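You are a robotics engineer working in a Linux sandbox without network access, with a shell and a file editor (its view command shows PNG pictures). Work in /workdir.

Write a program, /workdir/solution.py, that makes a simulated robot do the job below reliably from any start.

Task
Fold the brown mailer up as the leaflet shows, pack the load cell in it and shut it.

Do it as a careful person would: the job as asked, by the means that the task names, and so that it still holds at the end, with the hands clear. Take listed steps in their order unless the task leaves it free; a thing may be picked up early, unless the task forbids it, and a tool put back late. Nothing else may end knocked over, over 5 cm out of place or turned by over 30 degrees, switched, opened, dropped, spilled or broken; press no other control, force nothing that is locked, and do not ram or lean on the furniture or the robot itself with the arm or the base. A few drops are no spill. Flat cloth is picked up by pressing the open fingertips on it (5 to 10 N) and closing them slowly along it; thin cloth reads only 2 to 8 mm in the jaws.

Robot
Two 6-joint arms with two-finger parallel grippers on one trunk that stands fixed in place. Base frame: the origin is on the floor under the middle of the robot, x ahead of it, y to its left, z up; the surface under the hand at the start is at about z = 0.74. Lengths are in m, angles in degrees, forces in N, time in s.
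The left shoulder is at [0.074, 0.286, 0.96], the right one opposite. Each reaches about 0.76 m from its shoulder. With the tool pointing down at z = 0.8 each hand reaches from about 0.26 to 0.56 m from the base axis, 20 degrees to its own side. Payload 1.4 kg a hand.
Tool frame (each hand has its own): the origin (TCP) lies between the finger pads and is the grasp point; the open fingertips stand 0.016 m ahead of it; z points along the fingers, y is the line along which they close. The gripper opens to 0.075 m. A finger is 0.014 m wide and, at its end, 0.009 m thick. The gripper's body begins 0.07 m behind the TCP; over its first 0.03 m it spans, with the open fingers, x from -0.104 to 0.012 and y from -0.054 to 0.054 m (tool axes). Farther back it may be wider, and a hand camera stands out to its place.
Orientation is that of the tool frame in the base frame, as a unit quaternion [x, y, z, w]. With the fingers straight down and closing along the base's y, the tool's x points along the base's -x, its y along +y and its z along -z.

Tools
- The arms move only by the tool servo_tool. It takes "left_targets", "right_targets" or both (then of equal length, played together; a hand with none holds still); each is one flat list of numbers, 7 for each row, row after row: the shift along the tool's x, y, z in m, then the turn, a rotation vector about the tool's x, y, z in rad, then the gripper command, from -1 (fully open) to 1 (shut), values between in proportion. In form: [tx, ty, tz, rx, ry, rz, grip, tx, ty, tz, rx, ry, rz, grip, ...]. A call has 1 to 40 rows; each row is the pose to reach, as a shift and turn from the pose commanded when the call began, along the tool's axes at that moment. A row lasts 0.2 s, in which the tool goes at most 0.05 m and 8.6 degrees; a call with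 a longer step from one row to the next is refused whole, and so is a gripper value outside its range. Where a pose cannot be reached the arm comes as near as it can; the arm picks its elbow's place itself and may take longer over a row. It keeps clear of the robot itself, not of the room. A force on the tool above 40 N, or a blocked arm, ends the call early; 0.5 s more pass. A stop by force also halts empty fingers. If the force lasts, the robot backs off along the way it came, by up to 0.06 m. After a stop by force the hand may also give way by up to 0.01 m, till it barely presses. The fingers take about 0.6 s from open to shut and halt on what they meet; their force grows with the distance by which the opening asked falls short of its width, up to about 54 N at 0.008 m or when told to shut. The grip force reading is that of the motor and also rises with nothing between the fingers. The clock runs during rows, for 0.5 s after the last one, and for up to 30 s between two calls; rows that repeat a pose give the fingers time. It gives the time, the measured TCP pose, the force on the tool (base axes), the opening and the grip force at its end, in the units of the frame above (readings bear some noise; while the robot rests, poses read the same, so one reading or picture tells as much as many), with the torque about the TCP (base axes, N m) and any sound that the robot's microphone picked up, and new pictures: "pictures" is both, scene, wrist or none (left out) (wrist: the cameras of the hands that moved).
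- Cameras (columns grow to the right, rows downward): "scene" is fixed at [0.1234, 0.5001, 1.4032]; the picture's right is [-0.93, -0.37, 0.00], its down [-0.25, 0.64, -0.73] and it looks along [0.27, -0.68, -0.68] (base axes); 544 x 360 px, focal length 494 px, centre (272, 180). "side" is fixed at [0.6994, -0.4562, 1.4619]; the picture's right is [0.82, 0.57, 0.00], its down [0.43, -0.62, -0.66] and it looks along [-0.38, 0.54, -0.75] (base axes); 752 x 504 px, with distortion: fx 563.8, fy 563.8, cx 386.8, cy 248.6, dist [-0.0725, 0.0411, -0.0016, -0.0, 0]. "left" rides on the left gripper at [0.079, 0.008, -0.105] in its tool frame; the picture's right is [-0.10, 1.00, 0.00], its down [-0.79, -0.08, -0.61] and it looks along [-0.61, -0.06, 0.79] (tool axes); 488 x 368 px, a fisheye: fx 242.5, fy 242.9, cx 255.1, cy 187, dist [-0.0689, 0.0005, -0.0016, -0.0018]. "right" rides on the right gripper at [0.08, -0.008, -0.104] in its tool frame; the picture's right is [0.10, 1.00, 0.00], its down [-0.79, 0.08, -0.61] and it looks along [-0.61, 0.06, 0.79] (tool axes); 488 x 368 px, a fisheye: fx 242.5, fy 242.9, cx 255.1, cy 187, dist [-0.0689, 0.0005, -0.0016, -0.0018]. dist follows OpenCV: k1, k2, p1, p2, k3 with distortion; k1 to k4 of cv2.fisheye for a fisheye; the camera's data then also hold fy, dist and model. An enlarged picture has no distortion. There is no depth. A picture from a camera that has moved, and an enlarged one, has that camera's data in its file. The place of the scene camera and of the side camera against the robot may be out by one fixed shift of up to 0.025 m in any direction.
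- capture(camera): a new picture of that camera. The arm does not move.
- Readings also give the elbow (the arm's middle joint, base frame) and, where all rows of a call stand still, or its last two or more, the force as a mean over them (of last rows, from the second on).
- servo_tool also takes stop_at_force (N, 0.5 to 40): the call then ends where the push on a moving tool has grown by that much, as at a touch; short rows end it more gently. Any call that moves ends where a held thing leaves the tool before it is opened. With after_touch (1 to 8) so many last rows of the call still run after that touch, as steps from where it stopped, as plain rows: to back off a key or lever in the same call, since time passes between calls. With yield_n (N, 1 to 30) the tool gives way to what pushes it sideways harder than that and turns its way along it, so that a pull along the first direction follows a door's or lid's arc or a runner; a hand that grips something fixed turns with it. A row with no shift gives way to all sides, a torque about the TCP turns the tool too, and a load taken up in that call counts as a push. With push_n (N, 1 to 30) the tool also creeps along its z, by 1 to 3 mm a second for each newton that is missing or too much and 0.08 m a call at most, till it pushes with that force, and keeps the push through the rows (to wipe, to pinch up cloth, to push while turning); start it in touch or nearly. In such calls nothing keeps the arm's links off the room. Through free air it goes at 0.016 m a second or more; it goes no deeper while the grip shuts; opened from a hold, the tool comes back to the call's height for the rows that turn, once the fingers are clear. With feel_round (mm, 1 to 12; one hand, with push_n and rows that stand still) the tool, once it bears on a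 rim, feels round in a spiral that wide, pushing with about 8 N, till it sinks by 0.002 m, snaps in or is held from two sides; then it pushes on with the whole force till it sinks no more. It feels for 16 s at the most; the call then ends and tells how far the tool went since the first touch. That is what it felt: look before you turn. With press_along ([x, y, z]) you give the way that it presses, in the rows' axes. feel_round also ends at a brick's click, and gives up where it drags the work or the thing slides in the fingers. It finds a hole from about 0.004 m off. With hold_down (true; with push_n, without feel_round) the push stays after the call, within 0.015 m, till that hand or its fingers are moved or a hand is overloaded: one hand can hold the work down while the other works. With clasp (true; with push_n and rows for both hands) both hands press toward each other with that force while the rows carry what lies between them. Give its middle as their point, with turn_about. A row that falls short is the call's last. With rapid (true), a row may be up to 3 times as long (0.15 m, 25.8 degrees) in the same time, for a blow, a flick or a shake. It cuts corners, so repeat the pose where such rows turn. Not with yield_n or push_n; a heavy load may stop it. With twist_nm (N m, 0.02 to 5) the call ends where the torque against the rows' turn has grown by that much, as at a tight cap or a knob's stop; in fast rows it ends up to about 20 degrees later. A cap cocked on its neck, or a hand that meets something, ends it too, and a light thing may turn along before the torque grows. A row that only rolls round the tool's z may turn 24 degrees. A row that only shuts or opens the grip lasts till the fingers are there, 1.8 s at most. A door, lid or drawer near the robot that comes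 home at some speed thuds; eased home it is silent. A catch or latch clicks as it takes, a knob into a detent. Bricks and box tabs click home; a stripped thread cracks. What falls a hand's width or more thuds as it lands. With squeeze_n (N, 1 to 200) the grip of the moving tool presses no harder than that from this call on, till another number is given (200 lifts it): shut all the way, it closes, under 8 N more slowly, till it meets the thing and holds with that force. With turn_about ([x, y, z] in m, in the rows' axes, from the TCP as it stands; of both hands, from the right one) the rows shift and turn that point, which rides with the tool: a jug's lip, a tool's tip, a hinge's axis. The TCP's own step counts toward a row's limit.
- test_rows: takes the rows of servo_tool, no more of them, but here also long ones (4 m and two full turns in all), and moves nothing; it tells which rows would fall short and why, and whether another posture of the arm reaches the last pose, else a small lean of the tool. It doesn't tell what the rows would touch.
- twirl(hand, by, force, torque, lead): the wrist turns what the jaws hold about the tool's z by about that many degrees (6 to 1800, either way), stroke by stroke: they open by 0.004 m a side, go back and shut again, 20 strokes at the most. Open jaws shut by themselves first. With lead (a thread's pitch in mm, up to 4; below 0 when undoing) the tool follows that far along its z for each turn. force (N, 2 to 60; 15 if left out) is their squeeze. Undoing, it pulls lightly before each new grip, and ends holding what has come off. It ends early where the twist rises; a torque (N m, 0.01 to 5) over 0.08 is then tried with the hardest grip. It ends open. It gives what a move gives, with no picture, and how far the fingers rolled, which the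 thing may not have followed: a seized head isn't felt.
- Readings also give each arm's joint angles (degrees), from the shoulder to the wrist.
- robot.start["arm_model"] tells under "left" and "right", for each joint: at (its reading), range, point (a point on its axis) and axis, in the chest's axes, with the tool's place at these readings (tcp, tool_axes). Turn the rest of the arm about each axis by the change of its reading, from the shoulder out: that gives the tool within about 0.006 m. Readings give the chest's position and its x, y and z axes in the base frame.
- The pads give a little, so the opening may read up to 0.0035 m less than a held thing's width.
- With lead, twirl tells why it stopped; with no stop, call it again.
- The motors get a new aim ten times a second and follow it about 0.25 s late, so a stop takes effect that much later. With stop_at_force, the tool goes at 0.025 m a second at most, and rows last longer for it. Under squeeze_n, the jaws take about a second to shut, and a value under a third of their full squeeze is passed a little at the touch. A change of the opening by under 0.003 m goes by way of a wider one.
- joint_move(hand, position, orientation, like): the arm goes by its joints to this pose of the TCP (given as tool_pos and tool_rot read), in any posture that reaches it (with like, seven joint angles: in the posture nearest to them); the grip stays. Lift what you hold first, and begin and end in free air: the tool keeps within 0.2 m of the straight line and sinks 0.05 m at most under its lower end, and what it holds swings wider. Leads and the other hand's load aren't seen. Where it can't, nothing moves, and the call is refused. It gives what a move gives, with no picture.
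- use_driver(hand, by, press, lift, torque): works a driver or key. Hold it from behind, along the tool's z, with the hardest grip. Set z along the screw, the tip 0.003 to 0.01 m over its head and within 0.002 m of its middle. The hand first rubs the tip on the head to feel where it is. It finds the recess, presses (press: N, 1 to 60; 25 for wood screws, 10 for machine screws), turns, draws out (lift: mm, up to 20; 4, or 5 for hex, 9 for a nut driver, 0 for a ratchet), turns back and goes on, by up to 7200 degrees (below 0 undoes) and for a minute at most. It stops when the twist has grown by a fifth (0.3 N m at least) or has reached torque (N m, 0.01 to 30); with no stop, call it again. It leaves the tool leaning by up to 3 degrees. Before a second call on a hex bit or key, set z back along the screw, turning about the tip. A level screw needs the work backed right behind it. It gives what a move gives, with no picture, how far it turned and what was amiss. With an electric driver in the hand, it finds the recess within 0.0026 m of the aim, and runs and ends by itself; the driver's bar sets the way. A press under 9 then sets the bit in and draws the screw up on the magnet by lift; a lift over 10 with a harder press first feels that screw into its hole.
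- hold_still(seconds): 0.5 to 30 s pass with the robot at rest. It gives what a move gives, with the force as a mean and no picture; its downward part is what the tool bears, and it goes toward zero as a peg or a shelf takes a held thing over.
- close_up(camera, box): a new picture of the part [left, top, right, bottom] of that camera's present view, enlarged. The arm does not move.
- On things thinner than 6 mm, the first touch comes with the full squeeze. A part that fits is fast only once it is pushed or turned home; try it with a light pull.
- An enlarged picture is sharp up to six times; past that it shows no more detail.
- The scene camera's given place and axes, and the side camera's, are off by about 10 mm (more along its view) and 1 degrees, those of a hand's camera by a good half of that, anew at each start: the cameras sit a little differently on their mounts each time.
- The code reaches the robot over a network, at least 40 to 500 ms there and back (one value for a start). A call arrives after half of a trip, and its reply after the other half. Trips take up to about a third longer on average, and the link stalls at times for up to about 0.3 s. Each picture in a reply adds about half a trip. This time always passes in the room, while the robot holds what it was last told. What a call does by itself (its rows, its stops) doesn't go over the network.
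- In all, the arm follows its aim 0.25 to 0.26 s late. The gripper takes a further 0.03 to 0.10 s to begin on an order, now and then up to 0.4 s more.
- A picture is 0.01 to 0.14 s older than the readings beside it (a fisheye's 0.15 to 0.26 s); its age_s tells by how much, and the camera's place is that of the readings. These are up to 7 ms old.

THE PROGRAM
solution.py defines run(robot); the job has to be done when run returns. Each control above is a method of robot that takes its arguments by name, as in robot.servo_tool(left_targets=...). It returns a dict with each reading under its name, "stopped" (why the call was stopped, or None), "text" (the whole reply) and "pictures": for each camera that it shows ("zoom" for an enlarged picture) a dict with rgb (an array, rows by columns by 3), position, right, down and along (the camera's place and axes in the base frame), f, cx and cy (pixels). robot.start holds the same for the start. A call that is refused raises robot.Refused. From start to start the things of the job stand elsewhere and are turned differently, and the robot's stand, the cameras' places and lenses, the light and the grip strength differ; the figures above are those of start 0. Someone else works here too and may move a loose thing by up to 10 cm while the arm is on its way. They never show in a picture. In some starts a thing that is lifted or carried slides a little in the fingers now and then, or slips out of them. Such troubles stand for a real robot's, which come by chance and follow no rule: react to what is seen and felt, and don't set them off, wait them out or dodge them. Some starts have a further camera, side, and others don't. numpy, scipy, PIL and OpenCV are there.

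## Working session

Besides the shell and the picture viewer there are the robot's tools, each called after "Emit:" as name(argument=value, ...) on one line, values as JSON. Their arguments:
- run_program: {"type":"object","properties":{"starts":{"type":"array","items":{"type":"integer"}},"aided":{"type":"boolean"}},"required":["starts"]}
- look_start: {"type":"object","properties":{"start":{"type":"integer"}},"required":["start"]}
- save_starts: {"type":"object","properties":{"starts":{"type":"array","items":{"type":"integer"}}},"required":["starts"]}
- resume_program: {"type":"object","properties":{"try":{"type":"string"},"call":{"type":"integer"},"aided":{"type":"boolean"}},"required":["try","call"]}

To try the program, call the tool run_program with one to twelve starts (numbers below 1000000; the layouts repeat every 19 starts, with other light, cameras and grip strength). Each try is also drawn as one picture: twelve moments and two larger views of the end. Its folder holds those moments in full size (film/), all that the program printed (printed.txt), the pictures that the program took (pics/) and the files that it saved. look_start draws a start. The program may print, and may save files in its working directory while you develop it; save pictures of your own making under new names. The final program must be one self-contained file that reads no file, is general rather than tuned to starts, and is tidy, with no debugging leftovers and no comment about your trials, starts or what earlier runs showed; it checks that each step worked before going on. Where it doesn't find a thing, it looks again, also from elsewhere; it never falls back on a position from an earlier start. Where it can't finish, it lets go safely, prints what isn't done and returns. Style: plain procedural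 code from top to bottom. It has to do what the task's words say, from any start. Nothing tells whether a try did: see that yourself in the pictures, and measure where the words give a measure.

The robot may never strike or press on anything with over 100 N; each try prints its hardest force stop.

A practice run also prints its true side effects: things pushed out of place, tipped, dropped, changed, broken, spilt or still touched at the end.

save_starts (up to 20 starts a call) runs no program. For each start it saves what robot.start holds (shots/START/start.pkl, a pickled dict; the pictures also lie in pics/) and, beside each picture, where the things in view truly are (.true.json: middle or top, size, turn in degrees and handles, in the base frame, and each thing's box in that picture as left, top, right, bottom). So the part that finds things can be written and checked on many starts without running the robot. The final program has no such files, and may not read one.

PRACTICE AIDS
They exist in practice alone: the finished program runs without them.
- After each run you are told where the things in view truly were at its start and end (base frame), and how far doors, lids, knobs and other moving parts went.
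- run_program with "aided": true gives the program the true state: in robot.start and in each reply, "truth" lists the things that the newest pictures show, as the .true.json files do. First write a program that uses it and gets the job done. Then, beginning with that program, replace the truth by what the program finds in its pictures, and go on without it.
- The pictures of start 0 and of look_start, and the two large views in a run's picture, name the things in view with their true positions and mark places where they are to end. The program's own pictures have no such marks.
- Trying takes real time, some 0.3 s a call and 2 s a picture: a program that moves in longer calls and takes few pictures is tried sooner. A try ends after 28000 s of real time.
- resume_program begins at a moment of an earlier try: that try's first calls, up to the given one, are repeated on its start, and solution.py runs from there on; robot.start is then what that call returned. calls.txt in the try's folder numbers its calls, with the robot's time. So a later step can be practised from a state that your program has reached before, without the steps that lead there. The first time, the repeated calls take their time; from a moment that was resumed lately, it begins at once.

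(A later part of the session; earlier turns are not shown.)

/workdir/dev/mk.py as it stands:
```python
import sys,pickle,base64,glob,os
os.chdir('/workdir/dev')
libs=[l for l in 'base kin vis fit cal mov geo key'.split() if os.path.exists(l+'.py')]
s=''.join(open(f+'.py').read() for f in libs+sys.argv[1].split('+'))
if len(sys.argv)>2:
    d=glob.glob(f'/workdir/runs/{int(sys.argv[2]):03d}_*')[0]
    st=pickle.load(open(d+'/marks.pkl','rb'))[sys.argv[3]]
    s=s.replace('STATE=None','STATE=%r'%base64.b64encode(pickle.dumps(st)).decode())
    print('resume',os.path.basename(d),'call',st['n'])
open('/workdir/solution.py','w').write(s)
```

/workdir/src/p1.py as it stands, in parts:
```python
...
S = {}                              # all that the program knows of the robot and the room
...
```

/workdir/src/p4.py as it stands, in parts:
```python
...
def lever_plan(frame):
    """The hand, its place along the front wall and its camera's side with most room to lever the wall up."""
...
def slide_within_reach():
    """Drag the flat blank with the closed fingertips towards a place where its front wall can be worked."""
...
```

```bash
cd /workdir && sed -n 1,440p src/p4.py
```

```text
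# ---------------------------------------------------------------- making room

def outline_on_table(frame):
    places, _, owners = COARSE_RIM
    points = place_points(placed_panels(frame, S['angles']), places, owners)
    return points[points[:, 2] < TABLE + 70, :2]


def kept_clear(frame):
    """The nearest pose at which the mailer lies on the table, clear of the leaflet, the tape and the cell."""
    area, frame = S['area'], frame.copy()
    for _ in range(40):
        outline = outline_on_table(frame)
        push = np.array([min(area['far'] - 20 - outline[:, 0].max(), 0),
                         max(area['tape'] - 20 - outline[:, 1].min(), 0)], float)
        push += [max(area['near'] + 70 - frame[0, 3], 0), min(area['left'] - 70 - frame[1, 3], 0)]
        push += unit(frame[:2, 3] - S['cell']) * max(55 - norm(outline - S['cell'], axis=1).min(), 0)
        if norm(push) < 1:
            break
        frame[:2, 3] += unit(push) * min(norm(push), 10)
    return frame


def bench():
    """Where the mailer is folded: within reach of both hands, with room for the right one beside it."""
    area = S['area']
    return on_table(415, max(area['tape'] + 260, 40), -89)


def cell_key(place, turn, gap, frame=FLOOR_PLAN):
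    return key(place, turn, (0, 0, 2), gap, frame=frame)


def cell_turns(hand, end, headings):
    """The hand's turns for picking the cell up and for setting it down: alike in lean, so that it stays level."""
    start = np.r_[S['cell'], 23]

    def option(place, choices, by):
        turns = [lean(heading, heading, by) for heading in choices]
        rooms = [min(room_for(hand, [cell_key(place + up, turn, 75) for up in (0 * Z, 100 * Z)]), 15)
                 for turn in turns]
        return max(rooms), turns[np.argmax(rooms)]

    around = towards_shoulder(hand, start) + np.array([0, 25, -25, 50, -50, 80, -80])
    plans = [(option(start, around, by), option(end, headings, by)) for by in (35, 25, 45, 15, 52, 5)]
    (_, pick), (_, drop) = max(plans, key=lambda plan: min(plan[0][0], plan[1][0]))
    return pick, drop


def pick_cell(hand, end, headings):
    """Grip the cell, after a last look from just above it; gives that key and the turn for setting it down."""
    for _ in range(4):
        pick, drop = cell_turns(hand, end, headings)
        k = cell_key([*S['cell'], 23], pick, 75)
        travel(hand, vary(k, 100 * Z), squeeze_n=200)
        move(hand, vary(k, 42 * Z), hold=2)
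        if cell_seen_near(glance(hand), S['cell'], 14):
            k = cell_key([*S['cell'], 23], pick, 75)
            move(hand, vary(k, 35 * Z), k, step=12, hold=1)
            move(hand, vary(k, gap=0), hold=2, squeeze_n=30)
            if 46 < opening(hand) < 66:
                return vary(k, gap=0), drop
            move(hand, k, hold=2, squeeze_n=200)
        move(hand, vary(k, 100 * Z))
        look_for_cell(hand)
    raise Trouble('the load cell was missed')


def carry_cell(hand, route, headings):
    """Take the cell along these places of its foot; at the last one, the hand leans to one of the headings."""
    route = np.array(route) + 23 * Z
    k, drop = pick_cell(hand, route[-1], headings)
    down, swing = cell_key(route[-1], drop, 0), spin_of(drop @ k['turn'].T)
    crossing = [vary(k, u * (route[0] - k['place']) + (1 - u) * 20 * Z, turn=spin(u * swing) @ k['turn'])
                for u in np.linspace(0, 1, 6)]
    for keys in (crossing, [vary(down, place=place) for place in route[1:-1]] + [vary(down, 12 * Z)], [down]):
        move(hand, *keys, step=20 if keys is crossing else 14, hold=1)
        S['cell'] = apply(tool_pose(hand), down['point'])[:2]
        if opening(hand) < 46:
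            raise Trouble('the load cell slipped out')
    down = vary(down, gap=min(opening(hand) + 12, 75))
    move(hand, down, hold=1, squeeze_n=200)
    move(hand, backed(down, 30, 25), backed(down, 40, 70), step=15)


def set_cell_aside():
    """Stand the cell in the far corner by the tape, unless it is out of the way already."""
    park('left')
    look_for_cell('right')
    area, (x, y) = S['area'], S['cell']
    corner = np.array([min(area['far'] - 55, 600), area['tape']])
    if x < corner[0] - 25 or y > corner[1] + 25:
        outline = outline_on_table(S['mailer'])
        spots = [corner + shift for shift in ((0, 0), (0, -20), (-20, -20), (0, -40), (-30, -40))]
        spot = max(spots, key=lambda spot: min(norm(outline - spot, axis=1).min(), 45))
        carry_cell('right', [(*spot, 20), (*spot, 0)], towards_shoulder('right', spot) + np.array([0, 25, -25]))
        look_for_cell('right')
    park('right')


# ---------------------------------------------------------------- the front wall

def heel_key(x, y, camera, by, gap, push, span=None):
    """The rear finger on the card at (x, y), and the hand rolled back about it."""
    turn = lean(camera, 90, by)
    point = (0, np.sign(turn[1, 1]) * ((span or gap) / 2 + 7.5), END[2])
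    return key((x, y, CARD), turn, point, gap, push)


def lever_plan(frame):
    """The hand, its place along the front wall and its camera's side with most room to lever the wall up."""
    def room(hand, x, camera):
        keys = [heel_key(x, y, camera, by, 62, -20 * Z) for y, by in ((-30, -3), (-44, 30), (-12, 26))]
        return room_for(hand, [vary(k, frame=frame) for k in keys + [eased(keys[0], 70 * Z)]])

    return max((min(room(*plan), 30), plan) for plan in product(HANDS, (22, -22), (0, 180)))


def slide_within_reach():
    """Drag the flat blank with the closed fingertips towards a place where its front wall can be worked."""
    frames = [kept_clear(pose([x, y, 0]) @ S['mailer']) for x in range(-140, 141, 20) for y in range(-120, 121, 40)]
    goal = max(frames, key=lambda frame: lever_plan(frame)[0] - norm(frame[:3, 3] - S['mailer'][:3, 3]) / 25)
    way = S['mailer'][:3, :3].T @ (goal[:3, 3] - S['mailer'][:3, 3])
    way *= min(1.4, 130 / max(norm(way), 1))

    def stroke(hand, camera, by):
        home = towards_shoulder(hand, S['mailer'][:3, 3]) - planar(S['mailer'])[2]
        turn = lean(home + camera, home, by)
        k = key((0, 35, CARD), turn, tip(turn, -Z))
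        return [vary(k, 70 * Z), k, vary(k, way)]

    hand, camera, by = max(product(HANDS, (0, 60, -60, 100, -100), (10, -10, 25)),
                           key=lambda plan: min(room_for(plan[0], stroke(*plan)), 25))
    above, start, end = stroke(hand, camera, by)
    park(OTHER[hand])
    travel(hand, above)
    move(hand, vary(start, 8 * Z))
    move(hand, start, vary(start, push=-5 * Z), step=8, hold=1)
    push = 2 * unit(way) - 5 * Z
    move(hand, vary(start, push=push), vary(end, push=push), step=15, hold=1)
    here = vary(end, place=fingertips(hand, end['point']) * [1, 1, 0] + CARD * Z)
    move(hand, here, vary(here, 70 * Z), step=20)
    S['mailer'] = S['mailer'] @ pose(0.7 * way)
    look(hand, 25)


def wedge_edge(hand, x, camera, gaps):
    """Squeeze the flat front wall's edge against a finger on its crease, and roll back to lift it."""
    turn = lean(camera, 90, -3.2)
    inwards = np.sign(turn[1, 1])
    k = key((x, -48, 1.9), turn, (0, 19 * inwards, END[2]), 62)
    travel(hand, vary(k, 60 * Z))
    move(hand, vary(k, 8 * Z), hold=1)
    move(hand, k, vary(k, push=-22 * Z), step=8, hold=1)
    move(hand, vary(k, push=-22 * Z, gap=gaps[0]), hold=1, squeeze_n=20)
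    edge = fingertips(hand, (0, -inwards * opening(hand) / 2, END[2]))[1]
    keys = [heel_key(x, edge + max(gap, 42) + 7.5, camera, by, gap, (0, 1, by / 9 - 22), max(gap, 42))
            for by, gap in zip((0, 4, 9, 15, 22, 28, 34, 40), gaps[1:] + gaps[-1:] * 4)]
    keys = keys[:5] + [k for k in keys[5:] if leeway(hand, k) > 3]
    move(hand, *keys, hold=1)
    k = vary(keys[-1], push=-4 * Z, gap=opening(hand) + 12)
    move(hand, k, eased(k, (0, -4, 10)), squeeze_n=200)
    move(hand, eased(k, (0, -4, 40), turn=lean(camera, 90, 20)), eased(k, (0, 10, 70), turn=lean(camera, 90, 8)))
    expect(12, front=15)


def lever_wall(hand, x, camera):
    """With one finger on the base and the other behind the raised edge, roll back and close."""
    def edge(angle):
        return on_panel('front', 0, -92.4, {'front': angle})[0]

    now = S['angles']['front']
    heel, height = edge(now)[1] + 75.5, edge(now)[2] - CARD
    keys = [heel_key(x, heel, camera, 0, 74, -16 * Z)]
    for angle in np.arange(now, 113, 6):
        _, y, z = edge(angle) - [0, heel, CARD]
        by = azimuth([-y, z]) - np.degrees(np.arcsin(height / np.hypot(y, z)))
        k = heel_key(x, heel, camera, by, np.sqrt(y * y + z * z - height ** 2) - 9.5, -16 * Z)
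        if by > 42 or by > 15 and leeway(hand, k) < 3:
            break
        keys.append(k)
        bent, rolled = angle, by
    travel(hand, eased(keys[0], 75 * Z))
    move(hand, eased(keys[0], 45 * Z), hold=1)
    move(hand, eased(keys[0], 7 * Z), step=12)
    move(hand, eased(keys[0]), keys[0], step=8)
    move(hand, *keys[1:], hold=2, squeeze_n=20)
    k = heel_key(x, heel, camera, rolled, 74, -4 * Z)
    move(hand, vary(keys[-1], push=-6 * Z), k, eased(k, 4 * Z), squeeze_n=200)
    move(hand, eased(k, (0, -4, 35), turn=lean(camera, 90, rolled / 2)), eased(k, 80 * Z, turn=lean(camera, 90, 0)))
    expect(14, front=0.5 * bent)


def raise_front_wall():
    """Lever the front wall up until it stays steep enough to be pinched from above."""
    wedges = [(50, 47, 44, 41, 39), (46, 46, 42, 39, 39), (44, 44, 44, 40, 40)]
    looker = None
    for _ in range(16):
        if looker and S['angles']['front'] > 50:
            return
        room, (hand, x, camera) = lever_plan(S['mailer'])
        if room < 8 and looker:
            slide_within_reach()
            looker = 'either'
        elif looker != hand:
            park(OTHER[hand])
            look(hand)
            looker = hand
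        elif S['angles']['front'] < 8:
            wedge_edge(hand, x, camera, wedges[0])
            wedges.append(wedges.pop(0))
            look(hand)
        else:
            lever_wall(hand, x, camera)
            look(hand)
    raise Trouble('the front wall does not come up')


# ---------------------------------------------------------------- holding the mailer by its front wall

def wall_key(grasp, angle, gap=0, force=0, facing=None):
    """Fingers astride the front wall at (x, y) of the blank, tilted along it; facing turns the hand alone."""
    x, y, tilt, side = grasp
    frame = panel_frames({'front': angle if facing is None else facing})['front']
    along, across = frame[:3, :3] @ rz(90 + tilt)[:, 0], side * frame[:3, 2]
    return key(on_panel('front', x, y, {'front': angle}, -CARD / 2)[0],
               np.stack([np.cross(across, along), across, along], 1), END, gap, -force * Z)


def grip_wall(hand, grasp, facing):
    now = S['angles']['front']
    k = wall_key(grasp, now, 30 + 0.5 * max(facing - now - 15, 0), facing=facing)
    travel(hand, backed(k, 50, 50))
    move(hand, backed(k, 30, 10), hold=1)
    move(hand, k, step=8, hold=1)
    pinch_shut(hand, k, 'front wall')


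def carry_plan(goal):
    """The hand and grasp that take the mailer farthest towards the goal, and the keys of that way."""
    start, now = planar(S['mailer']), S['angles']['front']
    change = planar(goal) - start
    short = wrap(change[2])
    grasps = [(x, -66, 0, side) for x in (22, -22) for side in (1, -1)]
    grasps += [(s * x, y, s * tilt, -s) for x, y, tilt in ((28, -72, 25), (31, -80, 45)) for s in (1, -1)]
    best = (-np.inf, None)
    for turn in [short] + [short - 360 * np.sign(short)] * int(abs(short) > 140):
        frames = [kept_clear(on_table(*start + u * np.r_[change[:2], turn])) for u in np.linspace(0, 1, 13)]
        for hand, grasp in product(HANDS, grasps):
            facings = [a for a in now + np.array([10, 20, 30, 40]) if room_for(
                hand, [backed(wall_key(grasp, now, 40, facing=a), *off) for off in ((0, 0), (50, 50))]) > 8]
            keys = []
            for frame in frames if facings else []:
                options = (vary(wall_key(grasp, a, force=1), frame=frame) for a in (88, 78, 98, 68, 108))
                k = next((k for k in options if room_for(hand, [k, backed(k, 60)]) > 8), None)
                if k is None:
                    break
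                keys.append(k)
            if keys:
                left = (13 - len(keys)) / 12
                score = -(abs(turn) + norm(change[:2])) * left - 0.1 * (abs(grasp[2]) + facings[0] + abs(turn))
                if score > best[0]:
                    best = (score, (hand, grasp, facings[0], keys))
    if best[1] is None:
        raise Trouble('no hand reaches the front wall')
    return best[1]


def carry_to(goal):
    """Slide the mailer to this pose by its front wall, taking a new grip where a wrist runs out of turn."""
    looker, goal = None, kept_clear(goal)
    for _ in range(8):
        error = planar(goal) - planar(S['mailer'])
        if norm(error[:2]) < 22 and abs(wrap(error[2])) < 7:
            return
        hand, grasp, facing, keys = carry_plan(goal)
        if hand != looker:
            park(OTHER[hand])
            look(hand)
            looker = hand
            continue
        rest = S['angles']['front']
        grip_wall(hand, grasp, facing)
        move(hand, wall_key(grasp, facing, force=2), *keys, step=20, turn=6, hold=1)
        S['mailer'] = keys[-1]['frame']
        options = (wall_key(grasp, a) for a in rest + np.array([5, 15, 25]))
        k = next((k for k in options if room_for(hand, [k, backed(k, 60)]) > 8), eased(keys[-1]))
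        move(hand, k, turn=5)
        k = vary(k, -5 * Y, gap=44)
        move(hand, k, step=2, squeeze_n=200)
        move(hand, backed(k, 60))
        expect(8, front=max(rest, 53))
        look(hand, 14)
    raise Trouble('the mailer does not come to its place')


def side_grasp(hand, y=-80):
    return 31 * SIDE[hand], y, 48 * SIDE[hand], -SIDE[hand]


def let_go(hand):
    if hand in S['holds']:
        k = eased(S['holds'].pop(hand))
        move(hand, k, hold=1)
        k = vary(k, gap=22)
        move(hand, k, squeeze_n=200)
        move(hand, backed(k, 25), backed(k, 50, 40), backed(k, 70, 90))
        if not S['holds'] and S['angles']['outerL'] < 70:
            expect(12, front=62)


def hold_front(hand, y=-80):
    """Have this hand, leaning to its own side, hold the front wall upright; the other one lets go of it."""
    if hand not in S['holds']:
        look(hand)
        grasp = side_grasp(hand, y)
        grip_wall(hand, grasp, min(max(S['angles']['front'] + 6, 65), 90))
        let_go(OTHER[hand])
        S['holds'][hand] = wall_key(grasp, 90, force=3)
        if S['clicked'] and S['angles']['front'] < 80:
            move(hand, wall_key(grasp, 102, force=3), step=8, turn=4, hold=3)
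        move(hand, S['holds'][hand], step=8, turn=4, hold=2)
        expect(4, front=90)


# ---------------------------------------------------------------- the back wall

def behind_lid(radius, angle):
    return key((0, 44 + radius * cos(angle), radius * sin(angle)), lean(180, 90, 62), (0, -7.5, END[2]))


def get_under_lid():
    """Tip the blank up by its front wall, and put the left fingers under the lid's end."""
    under, grasp, rest = lean(180, 90, 50), (-22, -66, 0, 1), S['angles']['front']
    travel('left', key((0, 262, 90), under))
    move('left', key((0, 262, 12), under))
    grip_wall('right', grasp, rest + 8)
    move('right', wall_key(grasp, rest), vary(wall_key(grasp, 30), 18 * Z), turn=4, hold=2)
    move('left', key((0, 192, 14), under), step=20)
    k = wall_key(grasp, rest - 5)
    move('right', k, step=8, turn=4, hold=1)
    move('right', vary(k, gap=30), squeeze_n=200)
    move('right', backed(vary(k, gap=30), 45, 20))


def crease_back_wall():
    """While the right hand pins the base, swing the lid over and press the wall well beyond upright."""
    turn, start = lean(180, -90, 40), S['angles']['back']
    press = key((0, -22, CARD), turn, tip(turn, -Z), 0, -20 * Z)
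    if start < 15:
        get_under_lid()
    else:
        travel('left', behind_lid(215, start - 8))
        move('left', behind_lid(190, start - 12), behind_lid(149, start - 12))
    travel('right', eased(press, (0, -10, 90)))
    move('right', eased(press, 25 * Z), hold=1)
    move('right', eased(press), press, step=8, hold=1)
    swing = [behind_lid(150.5 - angle / 8, angle) for angle in (12, 25, 40, 55, 70, 85, 100, 112) if angle > start - 12]
    down = [behind_lid(*spot) for spot in ((139, 100), (140, 85), (138, 70), (120, 66), (90, 63), (60, 58), (42, 54))]
    over = [touch('back', 0, 86, {'back': angle}, lean(180, 90, by), force=force) for angle, by, force in
            ((70, 60, 2), (85, 55, 3), (100, 50, 3.5), (110, 45, 4), (120, 40, 4), (128, 35, 4))]
    move('left', *swing, step=15, hold=1)
    move('left', *down, *over, step=15, hold=1)
    wait(10)
    move('left', *[eased(k) for k in over[::-1]], backed(over[0], 110))
    park('left')
    move('right', eased(press), backed(press, 20, 40), backed(press, 50, 80))
    expect(10, front=S['angles']['front'], lid=2)
    expect(28, back=66)


def raise_back_wall():
    for _ in range(4):
        if S['angles']['back'] < 45:
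            carry_to(on_table(415, np.clip(S['area']['tape'] + 140, 0, 60), 5))
            park('left')
            look('right')
        crease_back_wall()
        look('right')
        if S['angles']['back'] > 62:
            return
    raise Trouble('the back wall does not stay up')


# ---------------------------------------------------------------- ears and side walls

def side_lean(hand, camera, towards, by):
    """As lean, with the azimuths meant for the right hand and mirrored for the left."""
    return lean(camera, towards, by) if SIDE[hand] > 0 else lean(180 - camera, 180 - towards, by)


def fold_ear(hand, wall):
    s, name = SIDE[hand], wall + 'ear' + TAG[hand]

    def at(angle, off=0, force=0):
        if wall == 'front':
            y, turn = -63, side_lean(hand, -20, -10, 46)
        else:
            y, turn = 68, side_lean(hand, np.interp(angle, [0, 50], [-75, -90]),
                                    np.interp(angle, [10, 60], [0, -60]), 45)
        return touch(name, s * 99, y, {**S['angles'], name: angle}, turn, off, force)

    start = at(0, 12 if wall == 'front' else 18)
    keys = [at(angle, force=1.5) for angle in np.linspace(10, 155, 9)]
    travel(hand, vary(start, (s * 50, 0, 80)))
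    move(hand, vary(start, (s * 30, 0, 8)), start)
    move(hand, *keys, step=12, hold=6)
    move(hand, *[eased(k) for k in keys[:2:-2]], eased(keys[3], (s * 40, 0, 40)), eased(keys[3], (s * 50, 0, 80)))
    expect(34, **{name: 82})


def fold_ears(hand):
    hold_front(OTHER[hand])
    look(hand)
    for _ in range(3):
        walls = [wall for wall in ('back', 'front') if S['angles'][wall + 'ear' + TAG[hand]] < 60]
        if not walls:
            return
        for wall in walls:
            fold_ear(hand, wall)
        look(hand, 5)
    raise Trouble(f'the {hand} ears do not stay in')


def side_turn(hand, outwards, forwards):
    """Fingers closing across the side wall, the hand leant outwards and to the front."""
    return rx(forwards) @ ry(SIDE[hand] * outwards) @ lean(-90, 0, 0)


def side_names(hand):
    return [name + TAG[hand] for name in ('outer', 'top', 'inner')]


def roll_keys(hand):
    """The inner finger takes the side flap up and over; the outer one comes to lie behind the outer wall."""
    s, keys = SIDE[hand], []
    for *bends, outwards, gap, force in (
            (15, 3, 2, 55, 0, 1), (35, 5, 3, 55, 0, 1), (55, 6, 4, 50, 0, 1), (75, 8, 5, 45, 0, 1),
            (90, 12, 8, 40, 10, 2), (90, 35, 10, 40, 30, 3), (90, 60, 10, 40, 45, 3),
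            (90, 85, 10, 40, None, 3), (90, 100, 12, 38, None, 4)):
```

```bash
cd /workdir && sed -n 441,868p src/p4.py; cat src/harness.py; cat mk.py
```

```text
        angles, turn = dict(zip(side_names(hand), bends)), side_turn(hand, outwards, 30 * min(1, bends[0] / 75))
        place, way = on_panel('inner' + TAG[hand], s * 162, -6, angles)
        if gap is None:
            gap = (74.6 - s * place[0]) / cos(outwards) - abs(tip(turn, way, 0, -s * X)[1])
        keys.append(key(place, turn, tip(turn, way, gap, -s * X), gap, force * way))
    return keys


def side_state(hand, *bends):
    return dict(zip(side_names(hand), bends))


def lift_side(hand):
    """Bring the side flap upright; to get under a flat one, the holding hand tips the mailer."""
    s, other, keys = SIDE[hand], OTHER[hand], roll_keys(hand)
    held, turn, outer = S['holds'][other], keys[0]['turn'], S['angles']['outer' + TAG[hand]]
    if outer < 20:
        k = key((s * 207, -8, 7), turn, tip(turn, -Z))
        travel(hand, vary(k, (s * 10, 0, 90)))
        move(hand, k)
        pivot, tilt = -s * 73.2 * X, ry(-s * 12)
        move(other, eased(held), eased(held, frame=held['frame'] @ pose(pivot - tilt @ pivot + 4 * Z, tilt)), hold=2)
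        move(hand, vary(k, (-s * 44, 0, 2)), hold=1)
        move_both({other: held, hand: keys[0]}, step=10, turn=4)
    else:
        k = touch('inner' + TAG[hand], s * 162, -6, S['angles'], keys[1]['turn'], 14)
        travel(hand, vary(k, (s * 40, 0, 90)))
        move(hand, vary(k, (s * 40, 0, 10)), k)
    move(hand, *keys[1 + (outer > 30) + (outer > 55):4], step=15, hold=1)
    return keys


def raise_right_side():
    hold_front('left')
    look('right')
    keys = lift_side('right')
    move('right', keys[4], hold=2)
    move('right', eased(keys[3]), eased(keys[2]), backed(keys[2], 40), backed(keys[2], 40, 70))
    expect(18, outerR=42)
    look('right', 5)
    if S['angles']['outerR'] < 22:
        raise Trouble('the right side wall does not come up')


def side_key(hand, outwards, gap, x, force=0, y=1, z=14, forwards=38):
    """Fingers astride the side wall, the outer one at x."""
    s, turn = SIDE[hand], side_turn(hand, outwards, forwards)
    return key((s * x, y, z), turn, (0, s * np.sign(turn[0, 1]) * gap / 2, END[2]), gap, -force * Z)


def gather_side(hand):
    """With the outer finger, bring up a side wall that has been rolled over before and has sprung back."""
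    s, name, turn = SIDE[hand], 'outer' + TAG[hand], side_turn(hand, 40, 30)

    def at(angle, off=0):
        place, _ = on_panel(name, s * np.interp(angle, [30, 90], [112, 92]), -6, {name: angle}, off)
        return key(place, turn, (0, s * np.sign(turn[0, 1]) * 36, END[2]), 72)

    now = max(S['angles'][name], 30)
    travel(hand, vary(at(now, 8), (s * 45, 0, 90)))
    move(hand, vary(at(now, 8), (s * 35, 0, 5)), at(now, 8), hold=1)
    move(hand, *[at(angle) for angle in np.linspace(now, 90, 4)], step=8, hold=1)


def doubt_side(hand):
    """From here on, a side wall that is let go may be found in any of its states."""
    expect(6, **side_state(hand, 50, 52, 65))
    suspect(side_state(hand, 0, 0, 0), side_state(hand, 45, 3, 2), side_state(hand, 90, 82, 98))


def tuck_side(hand):
    """Roll the inner wall over the ears and down into the tray, between the fingers."""
    if S['angles']['inner' + TAG[hand]] > 30:
        gather_side(hand)
        keys = roll_keys(hand)[7:]
    else:
        keys = lift_side(hand)[4:]
    move(hand, *keys, step=8, hold=1)
    move(hand, side_key(hand, 28, 46, 76, 2, -3, 13, 32), side_key(hand, 15, 42, 76, 2, -1, 13, 35),
         side_key(hand, 5, 38, 76, 1), step=8, turn=4, hold=2)


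def seat_tab(hand):
    """Squeeze the inner wall against the outer one, and rock them inwards till the tab clicks into the base."""
    s = SIDE[hand]
    move(hand, side_key(hand, 0, 13, 76, z=16), step=4, hold=1)
    move(hand, side_key(hand, 0, 0, 69.7, z=16), hold=1, squeeze_n=10)
    if not 6 < opening(hand) < 16:
        raise Trouble(f'the {hand} inner wall did not come down')
    place = fingertips(hand) * [0, 1, 1] + s * 69.7 * X

    def rocked(by, force):
        return key(place, side_turn(hand, -by, 38), END, 0, -force * Z)

    for by, force in ((0, 5), (7, 5), (10, 5), (13, 5), (16, 5), (0, 8), (8, 8), (12, 8), (16, 8)):
        if not S['clicked']:
            move(hand, rocked(by, force), step=10, turn=2, hold=2, squeeze_n=12)
    move(hand, rocked(0, 3), turn=3, hold=2)


def seat_with_lid_drawn(hand):
    """Seat the tab while the other hand draws the lid forward: the back ear cannot enter a locked wall."""
    other, back, lid = OTHER[hand], S['angles']['back'], S['angles']['lid']
    s, turn = SIDE[other], side_lean(other, 0, -15, 60)

    def at(wall, bend=0, off=0, force=0):
        place, way = on_panel('flap', s * 42, 200, {'back': wall, 'lid': lid + bend}, off)
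        return key(place, turn, (0, np.sign(turn[1, 1]) * 37, END[2]), 74, force * way)

    move(hand, side_key(hand, 0, 22, 76, z=16), step=4, hold=1, squeeze_n=200)
    let_go(other)
    k = at(back, off=12)
    travel(other, vary(k, (s * 90, 0, 20)))
    move(other, k)
    move(other, at(back), at(74, force=1), at(74, 12, force=1), step=8, hold=1)
    for gap in (18.5, 15):
        move(hand, side_key(hand, 0, gap, 76, z=16), hold=2)
    move(other, at(90, 12, force=1), step=6, hold=1)
    seat_tab(hand)
    k = at(80, off=10)
    move(other, k, step=10)
    move(other, vary(k, (s * 90, 0, 20)))
    expect(3, **side_state(hand, 90, 80, 100))
    expect(12, front=62, back=84, lid=lid + 2)


def leave_side(hand):
    k = side_key(hand, 0, 26, 82.7) if S['clicked'] else side_key(hand, 20, 60, 95)
    move(hand, k, step=8, hold=1, squeeze_n=200)
    move(hand, vary(k, (0, -10, 50)), step=15)
    move(hand, vary(k, (SIDE[hand] * 40, -30, 110)))


def side_is_locked(hand):
    return S['angles']['outer' + TAG[hand]] > 75 and S['angles']['inner' + TAG[hand]] > 85


def close_side(hand):
    other, depth = OTHER[hand], -80 if hand == 'left' else -83
    hold_front(other, depth)
    look(hand)
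    for _ in range(3):
        if side_is_locked(hand):
            return
        S['clicked'] = False
        try:
            tuck_side(hand)
            if S['angles']['back'] > 80:
                seat_tab(hand)
            else:
                seat_with_lid_drawn(hand)
                hold_front(other, depth)
            leave_side(hand)
        finally:
            doubt_side(hand)
        expect(8, back=S['angles']['back'])
        look(hand, 5)
    if not side_is_locked(hand):
        raise Trouble(f'the {hand} inner wall did not lock')


# ---------------------------------------------------------------- packing

def cell_is_packed():
    view = look('right')
    return cell_seen_near(view, apply(S['mailer'], 4 * Y)[:2], 40, CARD)


def pack_cell():
    """Stand the cell in the middle of the tray."""
    let_go('left')
    park('left')
    if not cell_is_packed():
        look_for_cell('right')
        route = apply(S['mailer'], [(165, -10, 20), (135, -10, 68), (0, -2, 68), (0, 4, 55), (0, 4, CARD)])
        carry_cell('right', route - TABLE * Z, planar(S['mailer'])[2] + np.array([-90, -75, -60, -45, -30]))
        if not cell_is_packed():
            raise Trouble('the load cell is not in the tray')


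# ---------------------------------------------------------------- the lid

def crease(name, angles, along):
    """A point on a lid panel's crease, the way the unbent panel points from it, and the way it folds."""
    frame = panel_frames({**angles, name: 0})[name]
    _, point, axis, _ = PANELS[name]
    return apply(frame, point + along * abs(axis)), frame[:3, :3] @ np.cross(Z, axis), frame[:3, 2]


def wing_turn(hand, angles):
    """Fingers pointing in at a wing and closing across the lid, the hand raised a little along the lid."""
    _, out, fold = crease('wing' + TAG[hand], angles, 0)
    up, tilt = np.cross(out, fold), 38 if hand == 'left' else 20
    up *= np.sign(up[2])
    along, down = -out * cos(tilt) - up * sin(tilt), out * sin(tilt) - up * cos(tilt)
    return np.stack([down, np.cross(along, down), along], 1)


def curl_key(name, angles, along, turn, radius, angle, gap, force=0, off=0):
    """The leading finger behind a wing or the flap that is bent this far."""
    point, out, fold = crease(name, angles, along)
    way = cos(angle) * fold - sin(angle) * out
    place = point + radius * (cos(angle) * out + sin(angle) * fold) - (CARD / 2 + off) * way
    return key(place, turn, tip(turn, way, gap, fold), gap, force * way)


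def clamp_key(hand, angles, gap, depth=30, off=0):
    """Fingers astride the lid and its doubled wing, the rear one that far behind the lid."""
    turn = wing_turn(hand, angles)
    point, out, fold = crease('wing' + TAG[hand], angles, 134)
    return key(point - depth * out - (CARD / 2 + off) * fold, turn,
               (0, -np.sign(turn[:, 1] @ fold) * gap / 2, END[2]), gap)


def fold_wing(hand, squeeze):
    """Curl a wing right over and squeeze it flat on the lid; gives the key at which it is held so."""
    s, name, angles = SIDE[hand], 'wing' + TAG[hand], dict(S['angles'])
    turn = wing_turn(hand, angles)
    start = curl_key(name, angles, 136, turn, 30, 0, 0, off=12)
    travel(hand, vary(start, (s * 55, 0, 50)))
    move(hand, vary(start, (s * 30, 0, 5)), hold=1)
    move(hand, start, *[curl_key(name, angles, 136, turn, 30, *stage) for stage in (
        (10, 0, 1), (30, 10, 2.5), (50, 30, 3), (70, 44, 3), (90, 44, 3), (110, 42, 3), (130, 38, 3))],
        step=8, hold=1)
    move(hand, vary(clamp_key(hand, angles, 20), push=-2 * s * X), step=8, hold=1)
    k = clamp_key(hand, angles, 0, off=-CARD)
    move(hand, k, hold=2, squeeze_n=squeeze)
    expect(3, **{name: 170})
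    if not 3 < opening(hand) < 9:
        expect(40, **{name: 50})
        raise Trouble(f'the {hand} wing did not fold')
    return k


def leave_wing(hand, k):
    fold = k['turn'][:, 1] * np.sign(-k['turn'][1, 1])
    k = eased(k, (26 - 4 - CARD) * fold, gap=52)
    move(hand, k, hold=1, squeeze_n=200)
    move(hand, vary(k, SIDE[hand] * 70 * X), step=12)
    move(hand, vary(k, (SIDE[hand] * 100, 0, 50)))
    expect(30, **{'wing' + TAG[hand]: 97})


def flap_turn(forwards):
    return rx(forwards) @ lean(180, 180, 30)


def flap_key(angles, angle, gap=0):
    """The left hand's fingers astride the tuck flap, close to its crease."""
    turn = rx(angles['back'] + angles['lid'] + angle - 90) @ lean(180, 180, 38)
    return key(on_panel('flap', -5, 187.6, {**angles, 'flap': angle}, -CARD / 2)[0], turn, END, gap)


def vee_key(angles, forwards, radius, force):
    """The front finger on the bent flap and the rear one on the lid, so that the flap cannot spring back."""
    turn, bend = flap_turn(forwards), angles['flap']
    point, out, fold = crease('flap', angles, -5)
    way = cos(bend) * fold - sin(bend) * out
    side, rear, front = np.sign(turn[:, 1] @ fold), tip(turn, fold) * X, tip(turn, way) * X
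    place = point + radius * (cos(bend) * out + sin(bend) * fold) - CARD / 2 * way + turn @ (rear - front)
    gap = (place - point + CARD / 2 * fold) @ fold / abs(turn[:, 1] @ fold)
    return key(place - side * gap * turn[:, 1], turn, rear + [0, -side * gap / 2, END[2]], gap, force * fold)


def fold_wings():
    """Fold both wings while the other hand steadies the lid; the right hand stays on its wing."""
    park('right')
    look('left')
    point, out, _ = crease('wingL', S['angles'], 130)
    steady = key(point - 18 * out, wing_turn('left', S['angles']), END, 36)
    travel('left', vary(steady, (-100, 0, 60)))
    move('left', vary(steady, (-70, 0, 10)), hold=1)
    move('left', steady, step=10, hold=1)
    pinch_shut('left', steady, 'lid')
    move('left', vary(steady, gap=0, push=-5 * Z))
    look('right', 5)
    clamp = fold_wing('right', 50)
    move('left', vary(steady, gap=0), hold=1)
    move('left', steady, squeeze_n=200)
    move('left', vary(steady, (-85, 0, 10)), vary(steady, (-110, 0, 60)), step=15)
    move('right', vary(clamp, push=np.array([0, 1, -7])))
    look('left', 5)
    leave_wing('left', fold_wing('left', 15))
    look('left', 5)
    if S['angles']['wingL'] < 75:
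        raise Trouble('the left wing does not stay in')
    return clamp


def fold_flap(clamp):
    """Break the flap's crease with the wrist, curl it over, and keep it so between the left hand's fingers."""
    angles = dict(S['angles'])
    now = max(angles['flap'], 0)
    if now < 25:
        k = flap_key(angles, now, 36)
        travel('left', vary(k, (-110, 0, 25)))
        move('left', vary(k, (-70, 0, 12)), hold=1)
        move('left', k, step=10, hold=1)
        pinch_shut('left', k, 'tuck flap', 50)
        move('left', *[flap_key(angles, angle) for angle in (30, 45, 60, 75)], turn=4, hold=3)
        move('left', flap_key(angles, 55), flap_key(angles, 40), turn=5, hold=1)
        k = flap_key(angles, 40, 36)
        move('left', k, squeeze_n=200)
        move('left', backed(k, 50), backed(k, 50, 20), step=15)
        expect(18, flap=43)
        look('left', 5)
        angles, now = dict(S['angles']), S['angles']['flap']
        if now < 25:
            raise Trouble('the tuck flap did not bend')

    def curled(angle, gap, force, forwards, off=0):
        return curl_key('flap', angles, -5, flap_turn(forwards), 34, angle, gap, force, off)

    start = curled(now, 0, 0, 20, 12)
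    travel('left', vary(start, 45 * Z))
    move('left', start, step=15, hold=1)
    for stage in ((now + 8, 10, 3, 20), (55, 30, 5.5, 15), (70, 44, 6, 10), (90, 44, 6, 8), (105, 42, 6, 5)):
        if stage[0] > now:
            k = curled(*stage)
            move_both({'left': k, 'right': vary(clamp, push=np.array([0, -0.6 * k['push'][1], -7]))},
                      step=10, hold=1)
    move_both({'left': vee_key({**angles, 'flap': 108}, 0, 26, 0), 'right': vary(clamp, push=-7 * Z)},
              step=8, turn=4, hold=2, squeeze_n=30)
    expect(30, flap=60)


def shut_lid():
    """Fold the wings and the flap, swing the lid down so that they enter the tray, and press it home."""
    clamp = fold_wings()
    fold_flap(clamp)
    move('right', eased(clamp), hold=1)
    leave_wing('right', clamp)
    park('right')
    back = S['angles']['back']
    for rise, lid, flap, forwards, radius, force in (
            (0, 20, 112, 0, 26, 2), (0.2, 35, 113, 0, 26, 2.5), (0.6, 48, 112, 5, 26, 3), (1, 60, 107, 15, 22, 3.5),
            (1, 70, 103, 15, 20, 3.5)):
        angles = {'back': back + rise * (90 - back), 'lid': lid, 'flap': flap}
        move('left', vee_key(angles, forwards, radius, force), step=8, turn=4, hold=1)

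    def pressed(lid, forwards, gap, force):
        return touch('lid', -5, 152, {'back': 90, 'lid': lid}, flap_turn(forwards), 0, force, gap, Y)

    move('left', pressed(72, 5, 50, 3.5), pressed(72, 0, 60, 3.5), step=8, turn=4, hold=1, squeeze_n=200)
    move('left', pressed(82, 0, 60, 4), pressed(90, 0, 60, 5), pressed(90, 0, 60, 10), step=6, hold=3)
    k = pressed(90, 0, 60, 0)
    move('left', k, vary(k, 15 * Z), vary(k, (-30, 0, 70)), step=10)
    expect(8, front=82, back=88, wingL=95, wingR=95, flap=88)
    expect(25, lid=92)
    look('left')
    if S['angles']['back'] + S['angles']['lid'] < 172:
        raise Trouble('the lid does not stay shut')


def square_front():
    """With one finger holding the lid down, draw the front wall upright with the other."""
    turn = flap_turn(12)

    def astride(gap, push):
        return key((-28, 2, 48.5), turn, tip(turn, -Z) * X + [0, np.sign(turn[1, 1]) * gap / 2, END[2]], gap, push)

    look('left')
    k = astride(72, (0, 0, 0))
    travel('left', vary(k, 70 * Z))
    move('left', vary(k, 25 * Z), hold=1)
    move('left', k, astride(72, (0, 0, -8)), step=8, hold=1)
    for gap in (56, 50, 46, 42):
        move('left', astride(gap, (0, 2, -8)), hold=1, squeeze_n=14)
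    wait(5)
    move('left', astride(66, (0, 0, -6)), hold=1, squeeze_n=200)
    k = astride(66, (0, 0, 0))
    move('left', k, vary(k, 15 * Z), vary(k, (-30, 0, 70)), step=10)
    expect(8, front=88, back=90, lid=92)
    look('left')
    if S['angles']['front'] < 83 or S['angles']['back'] + S['angles']['lid'] < 174:
        raise Trouble('the box is not square and shut')


# ---------------------------------------------------------------- the job

STEPS = (
    ('find the blank', survey),
    ('calibrate the arms', calibrate),
    ('set the load cell aside', set_cell_aside),
    ('raise the front wall', raise_front_wall),
    ('raise the back wall', raise_back_wall),
    ('turn the mailer to face the robot', lambda: carry_to(bench())),
    ('fold the left ears in', lambda: fold_ears('left')),
    ('fold the right ears in', lambda: fold_ears('right')),
    ('raise the right side wall', raise_right_side),
    ('roll the left side wall over', lambda: close_side('left')),
    ('roll the right side wall over', lambda: close_side('right')),
    ('pack the load cell', pack_cell),
    ('shut the lid', shut_lid),
    ('square the front wall', square_front))


def begin(robot):
    pictures = robot.start['pictures']
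    S.clear()
    S.update(robot=robot, reply=robot.start, clicked=False, holds={})
    S.update(mailer=None, angles=dict.fromkeys(PANELS, 0), unsure={}, maybe=())
    S['aim'] = {hand: reading(hand) for hand in HANDS}
    S['gap'] = {hand: opening(hand) for hand in HANDS}
    S['offsets'] = {hand: np.zeros(6) for hand in HANDS}
    S['gains'] = {hand: white_balance(pictures[hand]) for hand in HANDS}
    S['mounts'] = S['stated mounts'] = {hand: inv(reading(hand)) @ stated_camera(pictures[hand]) for hand in HANDS}


def attempt(name, step):
    for _ in range(3):
        try:
            step()
            return True
        except Trouble as trouble:
            print(f'Trying to {name}: {trouble}.')
            stand_back()
    return False


def run(robot):
    begin(robot)
    for index, (name, step) in enumerate(STEPS):
        if not attempt(name, step):
            print('Not done: ' + '; '.join(name for name, _ in STEPS[index:]) + '.')
            return
    stand_back()
    print('The mailer is folded, packed and shut.')


# ================================================================ development harness
import pickle, base64, copy, traceback, time, os
np.set_printoptions(suppress=True, linewidth=200, precision=1)
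STATE = None
UNTIL = None
TRACE = []
CAM = 'scene'
TXT = open('out.txt', 'a')
LOG, MARKS, LOOKS, TRUTH, N = [], {}, [], {}, [-1]
def say(*a): TXT.write(' '.join(map(str, a)) + '\n'); TXT.flush()
def print_(*a): say('>>', N[0], *a)
def tang():
    out = {}
    for n, t in TRUTH.items():
        if 'now' in t and n.startswith('brown'):
            w = n.split()[2:]; s = {'left': 'L', 'right': 'R'}.get(w[0], ''); k = ' '.join(w[1:] if s else w)
            out[{'front wall': 'front', 'back wall': 'back', 'lid': 'lid', 'tuck flap': 'flap', 'outer wall': 'outer', 'wall top': 'top', 'inner wall': 'inner', 'front ear': 'frontear', 'back ear': 'backear', 'lid wing': 'wing'}[k] + s] = t['now']
    return out
def tpose():
    t = TRUTH.get('brown mailer')
    return None if t is None else np.array([t['centre'][0] * 1000, t['centre'][1] * 1000, t['yaw']])
def small(r):
    r = {k: v for k, v in r.items() if k not in ('arm_model', 'text')}
    r['pictures'] = {c: {**p, 'rgb': cv2.imencode('.png', p['rgb'])[1].tobytes()} for c, p in (r.get('pictures') or {}).items()}
    return r
def state(): return copy.deepcopy({k: (v if k != 'reply' else {a: b for a, b in v.items() if a not in ('pictures', 'arm_model')}) for k, v in S.items() if k != 'robot'})
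class Spy:
    def __init__(s, robot): s.r = robot; s.Refused = robot.Refused; s.start = robot.start
    def __getattr__(s, name):
        def call(**k):
            stack = [f.name for f in traceback.extract_stack()[:-1] if f.name not in ('play', 'move', 'run', 'attempt', 'travel', 'move_both', '<module>', '<lambda>', 'look_', 'wrapped') and f.filename == __file__ ][-3:]
            try: r = getattr(s.r, name)(**k)
            except s.Refused as e: say('   refused', name, stack, e); raise
            N[0] += 1
            if r.get('truth'): TRUTH.clear()
            for t in r.get('truth') or []: TRUTH[t['name']] = t
            LOG.append((N[0], stack, small(r), dict(S['aim']), {k: S.get(k) for k in ('mailer', 'offsets')}))
            for a, b in r.items():
                if not a.startswith(('left_', 'right_', 'chest', 'text', 'clock', 'truth', 'pictures', 'stopped in', 'stops so')) and b and 'joints allow' not in a or 'leant' in a:
                    say('  !', N[0], stack[-1:], a[:60], str(b)[:110])
            return r
        return call
def draw(view, rgb, frame, angles):
    im = (255 * (rgb[..., ::-1] / 255.) ** .75).astype(np.uint8).copy()
    F = placed_panels(inv(camera_pose(view)) @ frame, angles); P = place_points(F, FINE_RIM[0], FINE_RIM[2])
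    for u in project(view['lens'], P[first_hit(F, P, [0]) > .97]) * 16: cv2.circle(im, tuple(np.int32(u).tolist()), 10, (0, 0, 255), -1, cv2.LINE_AA, 4)
    return im
_look, _fine, _cell, _cal = look, fine_fit, look_for_cell, solve_calibration
SHARE = []
_mv = make_view
def make_view(hand, picture): return {**_mv(hand, picture), 'rgb': picture['rgb']}
def fine_fit(*a, **k):
    out = _fine(*a, **k); SHARE.append(out[2]); return out
def look(hand, slack=10):
    before = state(); SHARE.clear(); n0 = N[0]
    try: view = _look(hand, slack)
    finally: LOOKS.append((n0 + 1, hand, slack, before, copy.deepcopy(TRUTH)))
    T, t = tang(), tpose(); A = S['angles']
    d = '' if t is None else planar(S['mailer']) - t
    if t is not None: d[2] = wrap(d[2])
    names = [n for n in A if n in before['unsure'] or abs(A[n] - T.get(n, A[n])) > 14 or n in ('front', 'back') and A[n]]
    say(f'  {N[0]} look {hand[0]}', np.round(planar(S['mailer'])).astype(int), d, ' '.join(f"{n}={A[n]:.0f}/{T.get(n, -99):.0f}" for n in names), 'q', *['%.2f' % s for s in SHARE])
    cv2.imwrite(f'look{N[0]:03d}.jpg', draw(view, view['rgb'], S['mailer'], A))
    return view
def look_for_cell(*a, **k):
    _cell(*a, **k)
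_near, _disc = cell_seen_near, find_disc
DISC = [0]
def find_disc(*a):
    out = _disc(*a); DISC[0] = out; return out
def cell_seen_near(view, place, *a):
    ok = _near(view, place, *a); t = TRUTH.get('load cell')
    say(f'  {N[0]} disc', ok, DISC[0][0] - place, '%.2f' % DISC[0][1], '' if t is None else DISC[0][0] - np.array(t['centre'][:2]) * 1000); return ok
def solve_calibration(s):
    out = _cal(s); say('  cal', len(s), 'worst %.1f' % out[3], *out[1].values(), 'q', min(SHARE)); return out
_play = play
def play(paths, *a, **k):
    st = [f for f in traceback.extract_stack() if f.filename == __file__]
    out = _play(paths, *a, **k)
    names = [f.name for f in st]
    hit = [f for f in st if f.name in TRACE or f.lineno in TRACE]
    if hit and names.count('play') == 1 and 'travel' not in names and 'look' not in names:
        TRUTH.clear(); r = S['robot'].capture(camera=CAM); t = TRUTH.get('brown mailer', {})
        cv2.imwrite(f'tr{N[0]:03d}.jpg', r['pictures'][CAM]['rgb'][..., ::-1])
        say(f'    {N[0]} {hit[-1].name}:{hit[-1].lineno}', *[f'{h[0]}{np.round(fingertips(h)).astype(int)} g{opening(h):.1f}' for h in paths], '|', *[f'{n}={v:.0f}' for n, v in tang().items() if abs(v) > 2], '|', np.int32(np.array(t.get('centre', [0])) * 1000), t.get('yaw'), t.get('tilt'))
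    return out
TRIES = 3
def attempt(name, step, _a=attempt):
    if TRIES > 1: return _a(name, step)
    try: step(); return True
    except Trouble as e: say('>>', N[0], e)
def run(robot):
    global print
    print = print_
    os.makedirs('.', exist_ok=True)
    spy = Spy(robot); first = 0
    if STATE:
        st, N[0], first, T = pickle.loads(base64.b64decode(STATE)); S.update({'clicked': False, 'maybe': (), **st}); S['robot'] = spy; TRUTH.update(T)
    else:
        for t in robot.start.get('truth') or []: TRUTH[t['name']] = t
        begin(spy); LOG.append((-1, [], small(robot.start), dict(S['aim']))); N[0] = 0
    try:
        for index, (name, step) in list(enumerate(STEPS))[first:]:
            MARKS[index] = (state(), N[0], index, copy.deepcopy(TRUTH))
            if index == UNTIL: break
            say('==', index, name, 'call', N[0], 't', S['reply']['clock'], {k: int(v) for k, v in S['area'].items()} if index == 2 else '')
            if not attempt(name, step): say('FAILED', index); break
        else: stand_back(); say('DONE t', S['reply']['clock'])
    except Exception:
        say('CRASH', '\n'.join(l for l in traceback.format_exc().split('\n')[-7:]))
    finally:
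        pickle.dump(LOG, open('log.pkl', 'wb')); pickle.dump(MARKS, open('marks.pkl', 'wb')); pickle.dump(LOOKS, open('looks.pkl', 'wb'))
# mk.py [clean] [until=N] [from=RUN:STEP] [extra=file]
import sys,pickle,base64,glob
s=''.join(open(f'/workdir/src/p{i}.py').read() for i in (1,2,3,4));a=dict((x.split('=')+[1])[:2] for x in sys.argv[1:])
if 'clean' not in a:
    s+=open('/workdir/src/harness.py').read()
    if 'until' in a: s=s.replace('UNTIL = None','UNTIL = '+a['until'])
    if 'trace' in a: s=s.replace('TRACE = []','TRACE = %r'%a['trace'].split(','))
    if 'once' in a: s=s.replace('TRIES = 3','TRIES = 1')
    if 'cam' in a: s=s.replace("CAM = 'scene'",'CAM = %r'%a['cam'])
    if 'from' in a:
        r,k=a['from'].split(':');d=glob.glob('/workdir/runs/%03d_start%s'%(int(r.split('.')[0]),(r.split('.')+['*'])[1]))[0];m=pickle.load(open(d+'/marks.pkl','rb'))[int(k)]
        s=s.replace('STATE = None','STATE = %r'%base64.b64encode(pickle.dumps(m)).decode());print('resume',d.split('/')[-1],'call',m[1])
    if 'extra' in a: s+=open(a['extra']).read()
compile(s,'solution.py','exec');open('/workdir/solution.py','w').write(s)
```

```bash
cd /workdir && python3 - <<'E'
s=open('src/p4.py').read()
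s=s.replace("""    looker = None
    for _ in range(16):
        if looker and S['angles']['front'] > 50:
            return
        room, (hand, x, camera) = lever_plan(S['mailer'])
        if room < 8 and looker:
            slide_within_reach()
            looker = 'either'
""","""    looker, wanted = None, 8
    for _ in range(18):
        if looker and S['angles']['front'] > 50:
            return
        room, (hand, x, camera) = lever_plan(S['mailer'])
        if room < wanted and looker:
            slide_within_reach()
            looker, wanted = 'either', max(wanted - 2, 0)
""")
s=s.replace("min(area['far'] - 20 - outline[:, 0].max(), 0)","min(area['far'] - 15 - outline[:, 0].max(), 0)")
open('src/p4.py','w').write(s)
E
python3 mk.py from=72:11 trace=fold_wing,fold_flap,shut_lid,square_front cam=side once; cat tr.sh; cat last.sh; ls runs/072_start10 | head -50
```

```text
resume 072_start10 call 275
#!/bin/bash
# tr.sh RUNDIR names... : trace lines with only these angles
d=$(ls -d runs/$1* | tail -1); shift
python3 - "$d" "$@" <<'P'
import sys,re
for l in open(sys.argv[1]+'/out.txt'):
    p=l.rstrip().split('|')
    if len(p)==3:
        a=dict(x.split('=') for x in p[1].split());print(re.sub(' +',' ',p[0]),*[f'{n}={a.get(n,"-")}' for n in sys.argv[2:]],re.sub(' +',' ',p[2]))
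    else: print(l.rstrip()[:170].replace('the commanded pose is now the measured one',''))
P
#!/bin/bash
# last.sh [n last pics] [cols] [width]
d=$(ls -d runs/0* | tail -1); cat $d/out.txt | cut -c1-260
[ -n "$1" ] && python3 sheet.py pics/a.png ${2:-4} ${3:-366} $(ls $d/pics/*.png | tail -$1)
date +%T
calls.txt
film
film.png
log.pkl
look172.jpg
look182.jpg
look229.jpg
look240.jpg
look242.jpg
look252.jpg
look275.jpg
look283.jpg
looks.pkl
marks.pkl
out.txt
pics
printed.txt
solution.py
tr192.jpg
tr194.jpg
tr196.jpg
tr198.jpg
tr201.jpg
tr203.jpg
tr205.jpg
tr207.jpg
tr209.jpg
tr211.jpg
tr213.jpg
tr215.jpg
tr217.jpg
tr219.jpg
tr221.jpg
tr223.jpg
tr225.jpg
tr227.jpg
tr262.jpg
tr264.jpg
tr266.jpg
tr268.jpg
tr270.jpg
```

```bash
cd /workdir && python3 mk.py trace=fold_wing,fold_flap,shut_lid,square_front cam=scene
```

```text
(no output)
```

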